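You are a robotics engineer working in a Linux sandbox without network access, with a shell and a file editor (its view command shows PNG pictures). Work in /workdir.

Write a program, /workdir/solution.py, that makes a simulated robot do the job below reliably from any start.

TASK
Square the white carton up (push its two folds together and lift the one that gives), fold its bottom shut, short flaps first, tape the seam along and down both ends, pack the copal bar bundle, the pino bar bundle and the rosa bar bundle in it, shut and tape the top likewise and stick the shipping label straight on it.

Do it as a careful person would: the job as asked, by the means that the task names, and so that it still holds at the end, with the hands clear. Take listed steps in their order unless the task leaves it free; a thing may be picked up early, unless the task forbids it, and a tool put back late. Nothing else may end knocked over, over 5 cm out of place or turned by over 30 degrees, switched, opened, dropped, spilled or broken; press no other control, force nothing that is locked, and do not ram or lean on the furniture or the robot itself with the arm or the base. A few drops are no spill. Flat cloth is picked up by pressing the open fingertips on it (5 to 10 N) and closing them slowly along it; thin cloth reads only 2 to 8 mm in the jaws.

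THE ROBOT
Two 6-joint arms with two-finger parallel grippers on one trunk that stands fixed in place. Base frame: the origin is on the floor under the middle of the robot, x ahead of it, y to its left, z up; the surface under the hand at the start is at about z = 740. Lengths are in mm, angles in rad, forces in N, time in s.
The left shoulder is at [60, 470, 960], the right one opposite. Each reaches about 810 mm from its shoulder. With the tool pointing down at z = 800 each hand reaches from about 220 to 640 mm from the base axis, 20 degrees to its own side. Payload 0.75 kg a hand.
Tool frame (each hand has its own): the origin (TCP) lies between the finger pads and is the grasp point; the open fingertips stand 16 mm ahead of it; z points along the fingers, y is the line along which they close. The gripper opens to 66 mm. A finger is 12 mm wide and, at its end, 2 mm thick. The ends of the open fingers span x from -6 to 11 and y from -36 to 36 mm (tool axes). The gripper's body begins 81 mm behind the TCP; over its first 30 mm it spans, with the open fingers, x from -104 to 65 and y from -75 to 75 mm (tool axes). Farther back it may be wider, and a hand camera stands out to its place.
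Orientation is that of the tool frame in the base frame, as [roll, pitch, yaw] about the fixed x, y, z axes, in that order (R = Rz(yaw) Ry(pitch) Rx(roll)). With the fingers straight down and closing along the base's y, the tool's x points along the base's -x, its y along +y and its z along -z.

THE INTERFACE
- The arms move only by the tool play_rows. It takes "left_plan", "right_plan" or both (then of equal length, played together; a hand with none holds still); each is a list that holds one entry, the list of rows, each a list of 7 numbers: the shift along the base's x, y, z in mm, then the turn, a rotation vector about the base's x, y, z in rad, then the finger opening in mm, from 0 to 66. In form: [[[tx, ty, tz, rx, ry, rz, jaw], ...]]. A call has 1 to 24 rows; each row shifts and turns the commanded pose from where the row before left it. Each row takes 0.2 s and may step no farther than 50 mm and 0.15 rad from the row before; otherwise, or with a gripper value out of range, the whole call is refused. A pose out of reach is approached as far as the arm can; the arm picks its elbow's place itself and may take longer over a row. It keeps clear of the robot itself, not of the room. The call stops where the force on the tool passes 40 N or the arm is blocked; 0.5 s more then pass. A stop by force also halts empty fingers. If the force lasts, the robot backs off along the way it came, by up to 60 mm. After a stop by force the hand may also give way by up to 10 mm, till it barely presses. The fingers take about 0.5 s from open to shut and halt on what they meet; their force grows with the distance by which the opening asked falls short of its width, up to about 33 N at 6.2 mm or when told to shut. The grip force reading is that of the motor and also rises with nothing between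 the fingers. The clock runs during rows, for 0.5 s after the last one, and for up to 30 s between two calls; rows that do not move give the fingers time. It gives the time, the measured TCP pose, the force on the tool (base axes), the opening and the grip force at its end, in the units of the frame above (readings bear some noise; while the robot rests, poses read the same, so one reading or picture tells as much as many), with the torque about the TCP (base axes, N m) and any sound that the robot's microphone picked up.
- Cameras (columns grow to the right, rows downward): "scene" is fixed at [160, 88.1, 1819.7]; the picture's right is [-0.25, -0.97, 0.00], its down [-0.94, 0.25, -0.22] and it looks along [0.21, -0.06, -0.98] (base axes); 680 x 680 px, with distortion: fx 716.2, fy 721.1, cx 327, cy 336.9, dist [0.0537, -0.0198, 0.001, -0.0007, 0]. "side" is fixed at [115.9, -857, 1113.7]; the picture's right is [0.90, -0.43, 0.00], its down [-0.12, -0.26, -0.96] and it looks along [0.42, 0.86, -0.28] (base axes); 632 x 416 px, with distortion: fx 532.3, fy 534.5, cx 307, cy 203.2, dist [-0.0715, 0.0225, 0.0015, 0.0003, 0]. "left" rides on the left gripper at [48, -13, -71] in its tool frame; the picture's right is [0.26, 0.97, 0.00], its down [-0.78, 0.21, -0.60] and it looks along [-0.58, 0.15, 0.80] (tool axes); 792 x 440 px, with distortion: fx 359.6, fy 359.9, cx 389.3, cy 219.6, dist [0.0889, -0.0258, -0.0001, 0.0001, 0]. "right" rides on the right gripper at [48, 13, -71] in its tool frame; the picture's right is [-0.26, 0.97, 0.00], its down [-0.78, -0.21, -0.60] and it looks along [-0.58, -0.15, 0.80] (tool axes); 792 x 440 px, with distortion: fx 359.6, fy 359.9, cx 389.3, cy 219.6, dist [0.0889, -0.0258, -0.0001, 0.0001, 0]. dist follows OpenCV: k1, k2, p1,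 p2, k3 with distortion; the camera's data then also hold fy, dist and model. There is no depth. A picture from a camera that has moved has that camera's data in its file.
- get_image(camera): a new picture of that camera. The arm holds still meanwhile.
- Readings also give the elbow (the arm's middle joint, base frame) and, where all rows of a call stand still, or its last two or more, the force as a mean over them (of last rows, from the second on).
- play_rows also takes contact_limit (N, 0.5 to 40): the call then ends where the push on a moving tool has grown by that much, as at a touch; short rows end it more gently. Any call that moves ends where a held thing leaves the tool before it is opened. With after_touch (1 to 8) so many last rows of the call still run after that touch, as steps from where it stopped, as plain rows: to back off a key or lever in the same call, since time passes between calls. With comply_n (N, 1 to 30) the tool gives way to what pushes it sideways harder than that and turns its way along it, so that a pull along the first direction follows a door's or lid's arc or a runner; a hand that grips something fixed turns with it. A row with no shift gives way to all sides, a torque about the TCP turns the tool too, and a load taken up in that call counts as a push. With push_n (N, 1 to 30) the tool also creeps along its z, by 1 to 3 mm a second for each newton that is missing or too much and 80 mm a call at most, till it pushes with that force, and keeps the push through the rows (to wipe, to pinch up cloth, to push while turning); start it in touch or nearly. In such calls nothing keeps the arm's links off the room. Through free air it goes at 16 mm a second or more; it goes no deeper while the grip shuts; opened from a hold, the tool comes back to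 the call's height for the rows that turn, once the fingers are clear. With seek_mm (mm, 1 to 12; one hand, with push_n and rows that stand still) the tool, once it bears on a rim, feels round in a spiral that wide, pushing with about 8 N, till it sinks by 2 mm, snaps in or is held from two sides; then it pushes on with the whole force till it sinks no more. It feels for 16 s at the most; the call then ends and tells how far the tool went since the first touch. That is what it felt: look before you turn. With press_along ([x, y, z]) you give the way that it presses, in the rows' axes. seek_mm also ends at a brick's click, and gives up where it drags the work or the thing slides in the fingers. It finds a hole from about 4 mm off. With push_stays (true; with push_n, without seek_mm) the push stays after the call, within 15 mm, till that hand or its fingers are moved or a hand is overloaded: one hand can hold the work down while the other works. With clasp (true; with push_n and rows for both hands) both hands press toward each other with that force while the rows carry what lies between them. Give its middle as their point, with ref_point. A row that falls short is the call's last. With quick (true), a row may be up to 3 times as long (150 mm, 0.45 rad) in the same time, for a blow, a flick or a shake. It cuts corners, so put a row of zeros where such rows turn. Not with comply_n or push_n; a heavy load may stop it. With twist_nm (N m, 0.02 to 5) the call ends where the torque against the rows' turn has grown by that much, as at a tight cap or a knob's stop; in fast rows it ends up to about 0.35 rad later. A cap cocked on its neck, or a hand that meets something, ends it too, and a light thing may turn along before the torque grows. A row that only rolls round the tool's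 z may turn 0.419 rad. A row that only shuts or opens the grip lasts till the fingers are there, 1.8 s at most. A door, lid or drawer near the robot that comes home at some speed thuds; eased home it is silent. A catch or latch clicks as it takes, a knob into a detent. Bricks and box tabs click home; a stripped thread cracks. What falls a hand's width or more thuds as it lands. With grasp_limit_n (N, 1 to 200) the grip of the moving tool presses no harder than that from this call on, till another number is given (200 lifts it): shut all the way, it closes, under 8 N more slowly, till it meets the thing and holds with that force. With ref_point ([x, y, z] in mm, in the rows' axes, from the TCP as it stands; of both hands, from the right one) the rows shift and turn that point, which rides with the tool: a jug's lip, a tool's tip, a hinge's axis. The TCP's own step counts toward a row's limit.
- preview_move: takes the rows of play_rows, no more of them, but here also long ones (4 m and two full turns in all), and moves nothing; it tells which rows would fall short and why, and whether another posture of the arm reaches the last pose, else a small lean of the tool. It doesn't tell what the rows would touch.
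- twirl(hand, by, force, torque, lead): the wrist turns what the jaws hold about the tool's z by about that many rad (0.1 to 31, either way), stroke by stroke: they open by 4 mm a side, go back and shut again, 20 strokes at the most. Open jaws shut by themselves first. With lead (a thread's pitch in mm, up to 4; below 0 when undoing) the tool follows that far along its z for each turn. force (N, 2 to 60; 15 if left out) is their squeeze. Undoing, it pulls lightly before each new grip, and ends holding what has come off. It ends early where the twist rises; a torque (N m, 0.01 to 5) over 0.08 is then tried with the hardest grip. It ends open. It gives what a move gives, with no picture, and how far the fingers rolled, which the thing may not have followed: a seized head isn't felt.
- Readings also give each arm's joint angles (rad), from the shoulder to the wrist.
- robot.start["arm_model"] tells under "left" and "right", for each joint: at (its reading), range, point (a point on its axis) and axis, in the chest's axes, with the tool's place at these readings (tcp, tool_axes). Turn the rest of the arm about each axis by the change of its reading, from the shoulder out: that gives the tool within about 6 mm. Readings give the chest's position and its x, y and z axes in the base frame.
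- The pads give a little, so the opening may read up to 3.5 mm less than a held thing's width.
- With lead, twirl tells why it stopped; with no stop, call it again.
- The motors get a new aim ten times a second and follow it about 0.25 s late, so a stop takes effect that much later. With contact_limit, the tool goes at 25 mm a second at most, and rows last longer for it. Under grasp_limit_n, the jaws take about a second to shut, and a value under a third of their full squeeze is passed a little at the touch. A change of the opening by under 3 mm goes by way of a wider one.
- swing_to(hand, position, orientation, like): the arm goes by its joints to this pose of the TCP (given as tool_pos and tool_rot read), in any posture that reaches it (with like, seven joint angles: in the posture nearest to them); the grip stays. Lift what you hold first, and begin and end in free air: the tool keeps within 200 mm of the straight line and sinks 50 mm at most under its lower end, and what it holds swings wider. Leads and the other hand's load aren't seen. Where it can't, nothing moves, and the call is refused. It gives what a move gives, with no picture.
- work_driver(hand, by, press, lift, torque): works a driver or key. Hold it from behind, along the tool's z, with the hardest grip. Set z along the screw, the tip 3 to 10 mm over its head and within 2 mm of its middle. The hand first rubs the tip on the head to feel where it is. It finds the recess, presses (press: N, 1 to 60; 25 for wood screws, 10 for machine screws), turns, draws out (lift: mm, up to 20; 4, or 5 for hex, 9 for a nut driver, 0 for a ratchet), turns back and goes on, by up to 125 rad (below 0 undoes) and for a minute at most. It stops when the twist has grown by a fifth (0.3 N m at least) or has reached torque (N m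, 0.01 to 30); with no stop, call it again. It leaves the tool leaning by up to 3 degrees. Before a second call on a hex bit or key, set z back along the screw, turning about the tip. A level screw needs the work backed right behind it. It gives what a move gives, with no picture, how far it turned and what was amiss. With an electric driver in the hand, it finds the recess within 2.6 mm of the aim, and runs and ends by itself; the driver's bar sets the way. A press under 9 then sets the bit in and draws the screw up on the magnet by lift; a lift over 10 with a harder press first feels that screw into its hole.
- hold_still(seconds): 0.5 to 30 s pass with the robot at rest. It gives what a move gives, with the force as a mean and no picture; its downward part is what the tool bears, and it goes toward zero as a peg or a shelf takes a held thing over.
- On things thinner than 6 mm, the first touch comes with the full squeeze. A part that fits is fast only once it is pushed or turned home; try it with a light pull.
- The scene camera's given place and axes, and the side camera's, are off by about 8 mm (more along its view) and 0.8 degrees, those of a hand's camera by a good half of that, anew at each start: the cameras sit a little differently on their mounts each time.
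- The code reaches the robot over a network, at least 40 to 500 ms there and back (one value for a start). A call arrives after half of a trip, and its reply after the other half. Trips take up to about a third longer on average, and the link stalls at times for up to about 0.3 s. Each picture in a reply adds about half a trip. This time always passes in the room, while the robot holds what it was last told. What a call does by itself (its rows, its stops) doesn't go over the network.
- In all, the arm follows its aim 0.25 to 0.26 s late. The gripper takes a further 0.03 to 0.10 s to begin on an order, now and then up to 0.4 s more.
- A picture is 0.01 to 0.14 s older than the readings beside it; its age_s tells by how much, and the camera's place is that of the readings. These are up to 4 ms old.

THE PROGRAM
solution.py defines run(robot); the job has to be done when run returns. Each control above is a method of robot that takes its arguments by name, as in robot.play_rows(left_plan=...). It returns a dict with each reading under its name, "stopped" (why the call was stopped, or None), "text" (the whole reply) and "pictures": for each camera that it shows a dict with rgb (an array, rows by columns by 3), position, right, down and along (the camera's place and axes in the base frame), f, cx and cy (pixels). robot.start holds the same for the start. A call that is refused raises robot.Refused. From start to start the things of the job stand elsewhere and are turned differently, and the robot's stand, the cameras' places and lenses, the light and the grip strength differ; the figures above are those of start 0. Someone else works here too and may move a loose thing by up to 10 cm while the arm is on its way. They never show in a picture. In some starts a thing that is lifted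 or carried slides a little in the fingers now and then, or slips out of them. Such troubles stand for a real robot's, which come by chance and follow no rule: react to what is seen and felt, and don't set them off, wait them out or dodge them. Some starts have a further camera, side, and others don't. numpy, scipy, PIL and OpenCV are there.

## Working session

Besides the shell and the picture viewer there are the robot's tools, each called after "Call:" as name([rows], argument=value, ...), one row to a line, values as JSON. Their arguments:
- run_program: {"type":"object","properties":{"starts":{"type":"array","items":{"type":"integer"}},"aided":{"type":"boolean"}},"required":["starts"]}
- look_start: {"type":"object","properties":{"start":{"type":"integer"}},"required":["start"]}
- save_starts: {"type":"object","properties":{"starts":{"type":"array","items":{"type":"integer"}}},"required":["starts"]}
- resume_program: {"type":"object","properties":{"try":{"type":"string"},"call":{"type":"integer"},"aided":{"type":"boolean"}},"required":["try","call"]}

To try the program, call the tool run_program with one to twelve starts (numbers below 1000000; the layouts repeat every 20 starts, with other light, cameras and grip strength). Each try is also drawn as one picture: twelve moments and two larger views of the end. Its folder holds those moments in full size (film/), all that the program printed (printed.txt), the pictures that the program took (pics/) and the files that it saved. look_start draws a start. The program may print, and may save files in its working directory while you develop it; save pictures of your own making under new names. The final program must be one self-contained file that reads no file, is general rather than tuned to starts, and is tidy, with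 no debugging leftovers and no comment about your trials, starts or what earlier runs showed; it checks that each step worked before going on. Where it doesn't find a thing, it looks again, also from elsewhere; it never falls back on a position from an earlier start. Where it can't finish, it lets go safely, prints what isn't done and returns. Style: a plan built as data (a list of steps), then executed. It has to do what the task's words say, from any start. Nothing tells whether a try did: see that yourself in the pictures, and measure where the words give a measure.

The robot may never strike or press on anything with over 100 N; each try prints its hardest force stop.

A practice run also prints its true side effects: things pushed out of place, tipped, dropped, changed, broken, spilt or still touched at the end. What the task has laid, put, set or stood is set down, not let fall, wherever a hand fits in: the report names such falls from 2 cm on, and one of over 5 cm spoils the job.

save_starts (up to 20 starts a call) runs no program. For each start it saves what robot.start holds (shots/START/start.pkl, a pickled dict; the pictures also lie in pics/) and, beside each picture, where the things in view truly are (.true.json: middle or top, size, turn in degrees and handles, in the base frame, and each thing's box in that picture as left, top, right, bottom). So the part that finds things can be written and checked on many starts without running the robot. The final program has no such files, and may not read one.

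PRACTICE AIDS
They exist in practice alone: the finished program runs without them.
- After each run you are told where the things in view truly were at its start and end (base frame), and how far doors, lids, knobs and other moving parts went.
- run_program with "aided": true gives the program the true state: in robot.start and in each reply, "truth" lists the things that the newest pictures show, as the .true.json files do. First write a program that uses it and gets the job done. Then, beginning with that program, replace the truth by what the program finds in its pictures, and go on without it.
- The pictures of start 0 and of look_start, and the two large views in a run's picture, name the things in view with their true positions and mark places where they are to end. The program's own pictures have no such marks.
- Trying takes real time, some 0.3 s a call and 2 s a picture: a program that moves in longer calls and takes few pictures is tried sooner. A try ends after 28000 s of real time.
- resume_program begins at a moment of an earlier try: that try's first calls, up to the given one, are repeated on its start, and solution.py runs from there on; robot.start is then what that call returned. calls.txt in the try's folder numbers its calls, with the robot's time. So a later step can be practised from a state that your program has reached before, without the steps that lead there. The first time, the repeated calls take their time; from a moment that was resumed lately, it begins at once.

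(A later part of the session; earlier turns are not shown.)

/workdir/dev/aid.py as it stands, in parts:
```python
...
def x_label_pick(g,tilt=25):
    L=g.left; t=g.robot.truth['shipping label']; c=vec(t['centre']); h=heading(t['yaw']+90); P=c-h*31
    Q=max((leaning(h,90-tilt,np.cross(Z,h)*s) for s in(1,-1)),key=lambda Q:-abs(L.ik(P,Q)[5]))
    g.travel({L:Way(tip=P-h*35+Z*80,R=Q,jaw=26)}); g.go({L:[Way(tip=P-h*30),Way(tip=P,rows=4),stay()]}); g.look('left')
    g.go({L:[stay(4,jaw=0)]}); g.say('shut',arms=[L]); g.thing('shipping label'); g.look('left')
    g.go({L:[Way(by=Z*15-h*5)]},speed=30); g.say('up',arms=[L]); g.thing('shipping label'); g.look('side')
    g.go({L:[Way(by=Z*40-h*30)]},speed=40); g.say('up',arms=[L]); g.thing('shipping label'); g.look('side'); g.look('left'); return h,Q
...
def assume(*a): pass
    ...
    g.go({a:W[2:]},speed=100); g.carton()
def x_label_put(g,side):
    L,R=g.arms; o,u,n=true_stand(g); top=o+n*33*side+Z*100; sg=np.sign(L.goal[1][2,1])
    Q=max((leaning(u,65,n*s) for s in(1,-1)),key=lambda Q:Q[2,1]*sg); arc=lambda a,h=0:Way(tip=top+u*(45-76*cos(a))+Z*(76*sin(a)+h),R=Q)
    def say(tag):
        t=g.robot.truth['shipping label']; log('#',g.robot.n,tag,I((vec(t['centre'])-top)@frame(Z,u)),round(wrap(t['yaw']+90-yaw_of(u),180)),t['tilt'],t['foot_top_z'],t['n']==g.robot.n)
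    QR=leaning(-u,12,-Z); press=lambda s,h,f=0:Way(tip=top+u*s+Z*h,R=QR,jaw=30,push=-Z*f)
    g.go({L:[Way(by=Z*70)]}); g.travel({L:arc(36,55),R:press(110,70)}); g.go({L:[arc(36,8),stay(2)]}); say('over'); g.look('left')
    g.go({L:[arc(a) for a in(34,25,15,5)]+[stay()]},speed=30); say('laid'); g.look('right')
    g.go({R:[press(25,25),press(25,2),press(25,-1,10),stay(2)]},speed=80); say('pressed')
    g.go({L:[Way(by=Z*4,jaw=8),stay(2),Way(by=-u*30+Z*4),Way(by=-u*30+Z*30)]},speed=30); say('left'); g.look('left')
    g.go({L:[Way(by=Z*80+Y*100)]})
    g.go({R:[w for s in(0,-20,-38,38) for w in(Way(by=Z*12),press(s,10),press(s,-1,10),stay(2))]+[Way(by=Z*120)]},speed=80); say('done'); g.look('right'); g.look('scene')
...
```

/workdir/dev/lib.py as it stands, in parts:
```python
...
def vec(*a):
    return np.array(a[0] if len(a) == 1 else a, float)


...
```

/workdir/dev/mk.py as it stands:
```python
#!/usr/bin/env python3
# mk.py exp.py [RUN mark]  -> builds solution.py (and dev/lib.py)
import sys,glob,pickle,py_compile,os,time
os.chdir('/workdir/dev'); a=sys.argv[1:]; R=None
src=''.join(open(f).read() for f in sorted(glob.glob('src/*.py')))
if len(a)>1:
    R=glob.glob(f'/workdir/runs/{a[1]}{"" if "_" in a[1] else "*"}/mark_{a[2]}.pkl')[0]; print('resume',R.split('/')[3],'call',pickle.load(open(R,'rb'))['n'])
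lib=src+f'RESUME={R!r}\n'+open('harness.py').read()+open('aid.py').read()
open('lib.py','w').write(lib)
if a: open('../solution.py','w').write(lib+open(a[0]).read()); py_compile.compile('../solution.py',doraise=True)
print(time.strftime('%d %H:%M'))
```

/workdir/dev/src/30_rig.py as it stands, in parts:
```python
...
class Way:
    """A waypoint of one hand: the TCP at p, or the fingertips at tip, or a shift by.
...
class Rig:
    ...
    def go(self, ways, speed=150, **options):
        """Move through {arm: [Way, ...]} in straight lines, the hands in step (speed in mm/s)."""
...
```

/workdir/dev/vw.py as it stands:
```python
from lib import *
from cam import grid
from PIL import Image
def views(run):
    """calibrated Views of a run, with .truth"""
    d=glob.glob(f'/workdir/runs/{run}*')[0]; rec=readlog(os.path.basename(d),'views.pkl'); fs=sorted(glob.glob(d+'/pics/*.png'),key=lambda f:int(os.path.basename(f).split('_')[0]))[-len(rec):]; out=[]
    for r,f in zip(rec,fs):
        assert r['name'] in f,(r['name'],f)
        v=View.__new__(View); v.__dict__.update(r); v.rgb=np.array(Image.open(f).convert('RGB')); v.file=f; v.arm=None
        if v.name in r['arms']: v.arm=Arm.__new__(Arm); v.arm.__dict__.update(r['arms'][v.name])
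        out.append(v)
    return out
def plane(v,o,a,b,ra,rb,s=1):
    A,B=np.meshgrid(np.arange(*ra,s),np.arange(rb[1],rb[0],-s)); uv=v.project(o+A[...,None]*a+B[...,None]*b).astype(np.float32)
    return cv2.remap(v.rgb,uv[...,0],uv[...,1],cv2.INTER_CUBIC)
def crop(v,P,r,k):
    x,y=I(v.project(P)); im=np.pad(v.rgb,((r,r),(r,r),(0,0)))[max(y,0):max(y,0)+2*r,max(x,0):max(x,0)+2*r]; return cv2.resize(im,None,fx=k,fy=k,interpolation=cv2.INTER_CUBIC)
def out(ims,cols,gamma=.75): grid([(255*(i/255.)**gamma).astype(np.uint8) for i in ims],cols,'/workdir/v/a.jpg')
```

View /workdir/v/a.jpg

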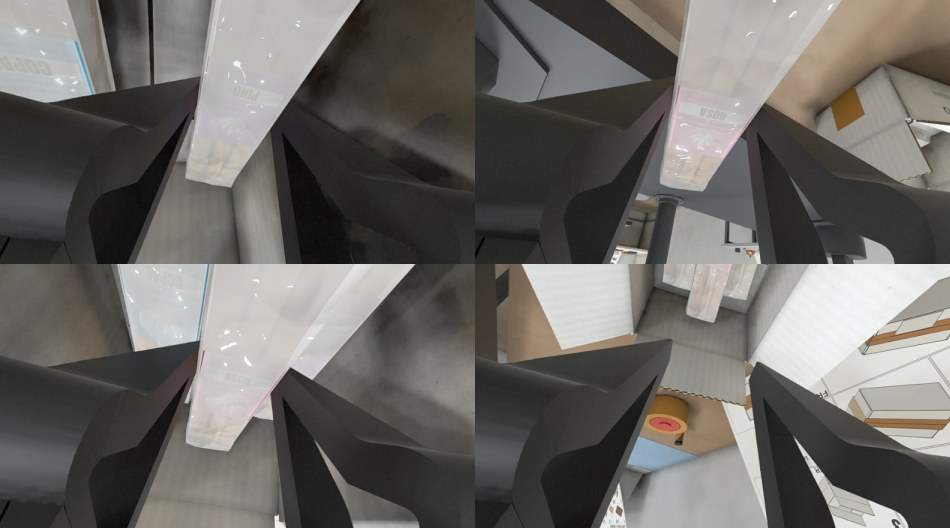

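```bash
cd /workdir/dev; sed -i 's/def x_label_put(g,side):/def x_label_put(g,side,H=100):/; s/top=o+n\*33\*side+Z\*100/top=o+n*33*side+Z*H/' aid.py; cat > e57.py <<'E'
def experiment(job,g,L,R):
    g.go({L:[Way(by=Z*70)],R:[Way(by=Z*90)]}); assume(375,-140,-37,-90)
    x_label_pick(g); x_label_put(g,1,163)
E
./mk.py e57.py 047 back; python3 dry.py 4 | grep -v '^#' | cut -c1-130
```

```text
resume 047_start4 call 165
23 01:54
time 41
```

Call:
resume_program(try="047_start4", call=165, aided=true)

```text
start 4: the program ran to its end; ended at 385 s after 25 calls; force stops 0; side effects: none; picture: runs/057_start4/film.png
truly, at the start (base frame, mm): white carton middle [377.0, -93.0, 742.0], turned -88.0 degrees; copal bar bundle middle [352.0, 61.0, 753.0], turned -81.0 degrees; white carton inside top [335.0, -95.0, 808.0], turned -88.0 degrees; pino bar bundle middle [299.0, 151.0, 753.0], turned -110.0 degrees; rosa bar bundle middle [296.0, 290.0, 753.0], turned 119.0 degrees; shipping label middle [471.0, 183.0, 815.0], turned -72.0 degrees; label feeder middle [507.0, 195.0, 777.0], turned -72.0 degrees; white carton left bottom flap middle [298.0, -56.0, 748.0], turned to 0.0 degrees (shut 90.0, open 0.0); white carton front bottom flap middle [296.0, -96.0, 742.0], turned to 0.0 degrees (shut 90.0, open 0.0); white carton left wall middle [376.0, -53.0, 748.0], turned to 2.0 degrees (shut 90.0, open 0.0); white carton left top flap middle [453.0, -50.0, 748.0], turned to 0.0 degrees (shut 90.0, open 0.0); white carton back bottom flap middle [302.0, -226.0, 750.0], turned to 0.0 degrees (shut 90.0, open 0.0); white carton front top flap middle [459.0, -90.0, 742.0], turned to 0.0 degrees (shut 90.0, open 0.0); white carton back wall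 middle [383.0, -223.0, 750.0], turned to 178.0 degrees (shut 90.0, open 0.0); white carton right bottom flap middle [307.0, -266.0, 744.0], turned to -0.0 degrees (shut 90.0, open 0.0); white carton right wall middle [384.0, -263.0, 744.0], turned to 2.0 degrees (shut 90.0, open 0.0)
truly, at the end (base frame, mm): white carton middle [403.0, -80.0, 854.0], turned 144.0 degrees; copal bar bundle middle [352.0, 61.0, 753.0], turned -81.0 degrees; white carton inside top [363.0, -134.0, 896.0], turned 144.0 degrees; pino bar bundle middle [299.0, 151.0, 753.0], turned -110.0 degrees; rosa bar bundle middle [296.0, 290.0, 753.0], turned 119.0 degrees; shipping label middle [385.0, -100.0, 904.0], turned -126.0 degrees; white carton front bottom flap middle [383.0, -107.0, 902.0], turned to 90.4 degrees (shut 90.0, open 0.0); white carton left bottom flap middle [422.0, -177.0, 897.0], turned to 91.5 degrees (shut 90.0, open 0.0); white carton back bottom flap middle [342.0, -160.0, 902.0], turned to 90.0 degrees (shut 90.0, open 0.0); white carton right bottom flap middle [303.0, -90.0, 898.0], turned to 90.0 degrees (shut 90.0, open 0.0); white carton left wall middle [448.0, -197.0, 854.0], turned to 89.5 degrees (shut 90.0, open 0.0); white carton back wall middle [323.0, -187.0, 854.0], turned to 90.5 degrees (shut 90.0, open 0.0); white carton right wall middle [277.0, -70.0, 854.0], turned to 89.5 degrees (shut 90.0, open 0.0); white carton left top flap middle [448.0, -197.0, 777.0], turned to 0.0 degrees (shut 90.0, open 0.0); white carton front top flap middle [403.0, -80.0, 773.0], turned to 0.4 degrees (shut 90.0, open 0.0); white carton back top flap middle [323.0, -187.0, 773.0], turned to 0.4 degrees (shut 90.0, open 0.0)
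truly, parts that move: white carton left bottom flap turns from 90 (shut) to 0 (open) degrees: 0 at the start, 0 to 91.5 on the way, 91.5 at the end; white carton front bottom flap turns from 90 (shut) to 0 (open) degrees: 0 at the start, 0 to 90.4 on the way, 90.4 at the end; white carton left wall turns from 90 (shut) to 0 (open) degrees: 2 at the start, 2 to 89.5 on the way, 89.5 at the end; white carton left top flap turns from 90 (shut) to 0 (open) degrees: 0 at the start, 0 to 0 on the way, 0 at the end; white carton back bottom flap turns from 90 (shut) to 0 (open) degrees: 0 at the start, 0 to 90.2 on the way, 90 at the end; white carton front top flap turns from 90 (shut) to 0 (open) degrees: 0 at the start, -0.9 to 0.9 on the way, 0.4 at the end; white carton back wall turns from 90 (shut) to 0 (open) degrees: 178 at the start, 90.5 to 178 on the way, 90.5 at the end; white carton right bottom flap turns from 90 (shut) to 0 (open) degrees: -0 at the start, -0 to 90 on the way, 90 at the end
```

```bash
cd /workdir/dev; ./o 057 150 | tail -n +6; python3 - <<'E'
from vw import *
V=views('057')[-5:]
out([cv2.resize(v.rgb,None,fx=.6,fy=.6,interpolation=cv2.INTER_AREA) for v in V[1:4]]+[crop(V[-1],vec(375,-140,900),88,1.5)],2,1)
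E
```

```text
 shipping label {'centre': [476.5,179.0,827.0],'yaw': -72.0,'tilt': 14,'foot_top_z': [815.0,839.0]} 
#174 355s up | l [421 160 871] e[2 2 1] r[0 0 0] F[1 -2 -1] w0
 shipping label {'centre': [443.5,169.0,856.0],'yaw': -72.0,'tilt': 33,'foot_top_z': [833.0,879.0]} 
# 179 over [8 6 40] 0 32 [920.0,966.0] True
# 181 laid [0 7 9] 0 3 [904.0,920.0] True
# 183 pressed [-1 8 7] 0 0 [903.0,917.0] True
# 184 left [-2 9 2] 0 0 [903.0,907.0] True
# 188 done [-2 7 1] 0 0 [904.0,904.0] True
```

View /workdir/v/a.jpg

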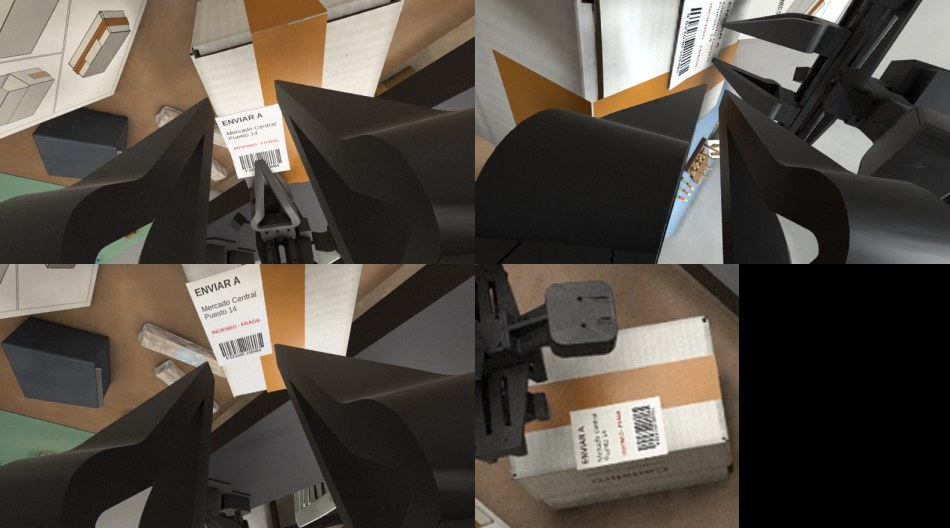

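```bash
cd /workdir; ls dev dev/src; wc -l dev/src/* dev/*.py
```

```text
dev:
aid.py
cam.py
dry.py
e20.py
e21.py
e23.py
e27.py
e28.py
e30.py
e31.py
e32.py
e33.py
e35.py
e37.py
e38.py
e39.py
e40.py
e41.py
e42.py
e43.py
e44.py
e45.py
e46.py
e47.py
e48.py
e49.py
e50.py
e51.py
e57.py
harness.py
lib.py
loc.py
mk.py
o
off.py
old
res.py
show.py
src
vw.py

dev/src:
00_head.py
10_arm.py
20_cam.py
30_rig.py
35_room.py
40_things.py
50_start.py
    84 dev/src/00_head.py
    95 dev/src/10_arm.py
   108 dev/src/20_cam.py
   161 dev/src/30_rig.py
   146 dev/src/35_room.py
    37 dev/src/40_things.py
    38 dev/src/50_start.py
   225 dev/aid.py
    41 dev/cam.py
    31 dev/dry.py
    10 dev/e20.py
    19 dev/e21.py
    42 dev/e23.py
    27 dev/e27.py
    25 dev/e28.py
     5 dev/e30.py
     3 dev/e31.py
    10 dev/e32.py
    11 dev/e33.py
    26 dev/e35.py
     6 dev/e37.py
    17 dev/e38.py
    13 dev/e39.py
    21 dev/e40.py
    19 dev/e41.py
    19 dev/e42.py
    18 dev/e43.py
    21 dev/e44.py
    10 dev/e45.py
     6 dev/e46.py
     8 dev/e47.py
     7 dev/e48.py
     8 dev/e49.py
    11 dev/e50.py
    11 dev/e51.py
     3 dev/e57.py
    86 dev/harness.py
   981 dev/lib.py
    41 dev/loc.py
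    11 dev/mk.py
    14 dev/off.py
     9 dev/res.py
    12 dev/show.py
    18 dev/vw.py
  2514 total
```

```bash
cd /workdir/dev; cat src/00_head.py src/10_arm.py src/20_cam.py
```

```text
"""Erect, pack, seal and label a folding carton with two arms.

Lengths are in mm and poses are (position, rotation matrix) in the base frame.
The job is the list of steps PLAN at the end of the file; run() executes it.
"""
import itertools

import cv2
import numpy as np
from scipy import ndimage
from scipy.optimize import least_squares
from scipy.spatial.transform import Rotation

X, Y, Z = np.eye(3)
TABLE = 740.0


class Trouble(Exception):
    """A step did not have its effect."""


# ---------------------------------------------------------------- geometry

def vec(*a):
    return np.array(a[0] if len(a) == 1 else a, float)


def norm(v):
    return np.linalg.norm(v, axis=-1)


def unit(v):
    return vec(v) / norm(v)[..., None]


def sin(deg):
    return np.sin(np.radians(deg))


def cos(deg):
    return np.cos(np.radians(deg))


def heading(deg):
    return vec(cos(deg), sin(deg), 0)


def yaw_of(v):
    return float(np.degrees(np.arctan2(v[1], v[0])))


def wrap(deg, period=360):
    return (deg + period / 2) % period - period / 2


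def spin(rotvec):
    return Rotation.from_rotvec(rotvec).as_matrix()


def rotvec(R):
    return Rotation.from_matrix(R).as_rotvec()


def turn(axis, deg):
    return spin(unit(axis) * np.radians(deg))


def frame(z, x):
    """The rotation with this z axis whose x axis lies nearest to x."""
    z = unit(z)
    x = unit(vec(x) - z * (z @ x))
    return np.stack([x, np.cross(z, x), z], 1)


def about_y(a):
    c, s, o = np.cos(a), np.sin(a), 0 * a
    return vec([c, o, -s], [o, o + 1, o], [s, o, c]).T


def about_z(a):
    c, s, o = np.cos(a), np.sin(a), 0 * a
    return vec([c, s, o], [-s, c, o], [o, o, o + 1]).T


# ---------------------------------------------------------------- arms

UPPER_ARM = vec(59.55, 0, 300)
FOREARM = 300.0
HAND = 199.8
TIP = 16.0
REACH = 598.0
JOINT_MIN = vec(-3.0, -1.7, 0.06, -3.0, 0.12, -3.02)
JOINT_MAX = vec(3.0, 1.19, 3.05, 3.0, 2.16, 3.02)
FRICTION = vec(3, 5, 5, 6, 4.5, 7) / 1000             # rad by which a joint stops short
LOAD_FRICTION = vec(0, 2.3, 1.2, 0, 0, 0) / 1000      # and more, per N m that it carries
COMPLIANCE = vec(5, 3.9, 1.7, 11, 4.5, 15) / 1000     # rad by which a joint yields per N m


class Arm:
    """Kinematics of one arm, with the joint offsets found by calibration."""

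    def __init__(self, name, side):
        self.name = name
        self.side = side
        self.shoulder = vec(60, 470 * side, 960)
        self.offsets = np.zeros(6)   # true joint angles minus their readings
        self.read = None             # joint readings
        self.aim = None              # pose that the robot is being told
        self.goal = None             # true pose that the hand is meant to have
        self.lead = np.zeros(6)      # way in which each joint last moved
        self.trim = np.zeros(6)
        self.jaw = 66.0
        self.push = np.zeros(3)      # force that the fingertips are meant to exert
        self.carried = 0.0, Z        # weight in the hand and its place in the tool frame
        self.cargo = np.zeros((0, 4))  # spheres, in the tool frame, that stand for what it holds

    def chain(self, q):
        """A point and the direction of each joint axis, and the tool pose."""
        s = -self.side
        upper = about_z(s * q[0]) @ about_y(q[1])
        elbow = self.shoulder + upper @ UPPER_ARM
        fore = upper @ about_y(q[2]) @ about_z(s * q[3])
        wrist = elbow + FOREARM * fore[:, 2]
        R = fore @ about_y(q[4]) @ about_z(s * q[5])
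        points = vec(self.shoulder, self.shoulder, elbow, wrist, wrist, wrist)
        axes = vec(s * Z, upper[:, 1], upper[:, 1], s * fore[:, 2], fore[:, 1], s * R[:, 2])
        return points, axes, (wrist + HAND * R[:, 2], R)

    def fk(self, q):
        return self.chain(q)[2]

    def ik(self, p, R):
        """The joint angles for a pose, or for each of a stack of poses."""
        s = -self.side
        w = p - HAND * R[..., 2] - self.shoulder
        upper, d = norm(UPPER_ARM), np.clip(norm(w), 50, 605)
        pan, dip = np.arctan2(w[..., 1], w[..., 0]), np.arctan2(norm(w[..., :2]), w[..., 2])
        lift = dip - np.arccos((upper**2 + d**2 - FOREARM**2) / (2 * upper * d))
        lift -= np.arctan2(UPPER_ARM[0], UPPER_ARM[2])
        fore = dip + np.arccos((FOREARM**2 + d**2 - upper**2) / (2 * FOREARM * d))
        M = (about_y(-fore) @ about_z(-pan) @ R).T
        return vec(s * pan, lift, fore - lift, s * np.arctan2(M[2, 1], M[2, 0]),
                   np.arccos(np.clip(M[2, 2], -1, 1)), s * np.arctan2(M[1, 2], -M[0, 2])).T

    def slack(self, p, R):
        """How far a pose lies inside the arm's range, roughly in mm."""
        q = self.ik(p, R) - self.offsets
        stretch = norm(p - HAND * R[..., 2] - self.shoulder)
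        return np.minimum(REACH - stretch, 300 * np.minimum(q - JOINT_MIN, JOINT_MAX - q).min(-1))

    def load(self, q, push):
        """Torque on each joint from the weights and from a push of the fingertips."""
        points, axes, (p, R) = self.chain(q)
        shoulder, elbow, wrist = points[1:4]
        forces = ((2, -7.8 * Z, 0.3 * shoulder + 0.7 * elbow), (3, -7.4 * Z, 0.35 * elbow + 0.65 * wrist),
                  (6, -7.3 * Z, wrist + R @ vec(-10, 0, 95)), (6, -push, p + TIP * R[:, 2]),
                  (6, -self.carried[0] * Z, p + R @ self.carried[1]))
        return sum((np.cross(at - points, force) * axes).sum(1) * (np.arange(6) < joints)
                   for joints, force, at in forces) / 1000

    @property
    def pose(self):
        return self.fk(self.read + self.offsets)

    @property
    def tip(self):
        p, R = self.pose
        return p + TIP * R[:, 2]

    def aim_for(self, p, R, push):
        """Take on a new goal; give the aim that makes up for the joints' friction and give."""
        q = self.ik(p, R)
        self.lead = np.clip(self.lead + (q - self.ik(*self.goal)) / 0.0015, -1, 1)
        self.goal, self.push = (p, R), push
        load = self.load(q, push)
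        friction = FRICTION + LOAD_FRICTION * np.abs(load)
        return self.fk(q - self.offsets + self.trim + friction * self.lead - COMPLIANCE * load)


# ---------------------------------------------------------------- cameras

class View:
    """A picture and the place from which it was taken."""

    def __init__(self, name, picture, arm):
        self.name, self.arm = name, arm
        self.rgb = np.ascontiguousarray(picture["rgb"], np.uint8)
        self.K = vec([picture["f"], 0, picture["cx"]],
                     [0, picture.get("fy", picture["f"]), picture["cy"]], [0, 0, 1])
        self.dist = vec(picture.get("dist", [0] * 5))
        self.p = vec(picture["position"])
        self.R = frame(picture["along"], picture["right"])
        self.mount = self.p, self.R
        if arm:
            self.read = arm.read
            p, R = arm.fk(arm.read)
            self.mount = R.T @ (self.p - p), R.T @ self.R

    def correct(self, error):
        """Apply the camera's mounting error and its arm's joint offsets."""
        self.p, self.R = self.mount[0] + error[:3], spin(error[3:]) @ self.mount[1]
        if self.arm:
            p, R = self.arm.fk(self.read + self.arm.offsets)
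            self.p, self.R = p + R @ self.p, R @ self.R
        return self

    def bearings(self, pixels):
        n = cv2.undistortPoints(vec(pixels).reshape(-1, 1, 2), self.K, self.dist)[:, 0]
        return unit(np.c_[n, np.ones(len(n))])

    def project(self, points):
        c = (points - self.p) @ self.R
        depth = np.maximum(c[..., 2], 1e-3)
        x, y = c[..., 0] / depth, c[..., 1] / depth
        k1, k2, p1, p2, k3 = self.dist
        r2 = np.minimum(x * x + y * y, 2.5)
        s = 1 + r2 * (k1 + r2 * (k2 + r2 * k3)) + 2 * np.clip(p1 * y + p2 * x, -0.1, 0.1)
        return np.stack([x * s + p2 * r2, y * s + p1 * r2], -1) * self.K.diagonal()[:2] + self.K[:2, 2]


def features(view):
    grey = cv2.cvtColor(view.rgb, cv2.COLOR_RGB2GRAY)
    grey = cv2.resize(grey, None, fx=2, fy=2, interpolation=cv2.INTER_CUBIC)
    keys, looks = cv2.SIFT_create(1500, contrastThreshold=0.015).detectAndCompute(grey, None)
    if len(keys) < 20:
        return None
    pixels = vec([k.pt for k in keys]) / 2 - 0.375
    return view.bearings(pixels), np.sqrt(looks / looks.sum(1, keepdims=True))


def shared_rays(a, b):
    """Bearings of the features that two pictures have in common."""
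    score = a[1] @ b[1].T
    best = score.argmax(1)
    second, first = np.partition(score, -2, axis=1)[:, -2:].T
    keep = (1 - first < 0.56 * (1 - second)) & (score.argmax(0)[best] == np.arange(len(best)))
    ra, rb = a[0][keep], b[0][best[keep]]
    if len(ra) < 15:
        return None
    _, agree = cv2.findEssentialMat(ra[:, :2] / ra[:, 2:], rb[:, :2] / rb[:, 2:], np.eye(3),
                                    cv2.RANSAC, 0.99, 1 / 400)
    if agree is None or np.count_nonzero(agree) < 14:
        return None
    pick = np.flatnonzero(agree)
    pick = pick[::len(pick) // 60 + 1]
    return ra[pick], rb[pick]


def fit_errors(views, arms):
    """Find the joint offsets and camera errors that make the rays of all views meet.

    Sets the arms' offsets; gives the errors by camera and the median miss in rad.
    """
    found = [features(v) for v in views]
    pairs = [(i, j, shared_rays(found[i], found[j]))
             for i, j in itertools.combinations(range(len(views)), 2) if found[i] and found[j]]
    pairs = [(np.full(len(r[0]), i), np.full(len(r[0]), j), *r) for i, j, r in pairs if r]
    if len(pairs) < len(views):
        raise Trouble("the pictures have too little in common")
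    i, j, ra, rb = (np.concatenate(column) for column in zip(*pairs))
    names = sorted({v.name for v in views})
    joint_spread = vec(20, 5, 5, 40, 40, 40) / 1000

    def errors(x):
        for arm, z in zip(arms, x.reshape(-1, 6)):
            arm.offsets = z * joint_spread
        on_hand = [arm.name for arm in arms]
        return {n: z * np.repeat([3, 0.006] if n in on_hand else [10, 0.012], 3)
                for n, z in zip(names, x.reshape(-1, 6)[len(arms):])}

    def misses(x):
        e = errors(x)
        p = vec([v.correct(e[v.name]).p for v in views])
        R = vec([v.R for v in views])
        a, b = np.einsum("nij,nj->ni", R[i], ra), np.einsum("nij,nj->ni", R[j], rb)
        na, nb = np.cross(p[j] - p[i], a), np.cross(p[j] - p[i], b)
        return (na * b).sum(1) / np.hypot(norm(na), norm(nb))

    x = np.zeros(6 * (len(arms) + len(names)))
    for scale in (0.06, 0.02, 0.008, 0.003, 0.0015, 0.001, 0.001, 0.001):
        r = misses(x)
        J = np.stack([(misses(x + 1e-4 * e) - r) / 1e-4 for e in np.eye(len(x))], 1)
        w = 0.1 / (scale**2 + r**2)
        x -= np.linalg.solve(J.T @ (J * w[:, None]) + np.eye(len(x)), J.T @ (r * w) + x)
    return errors(x), float(np.median(np.abs(misses(x))))
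```

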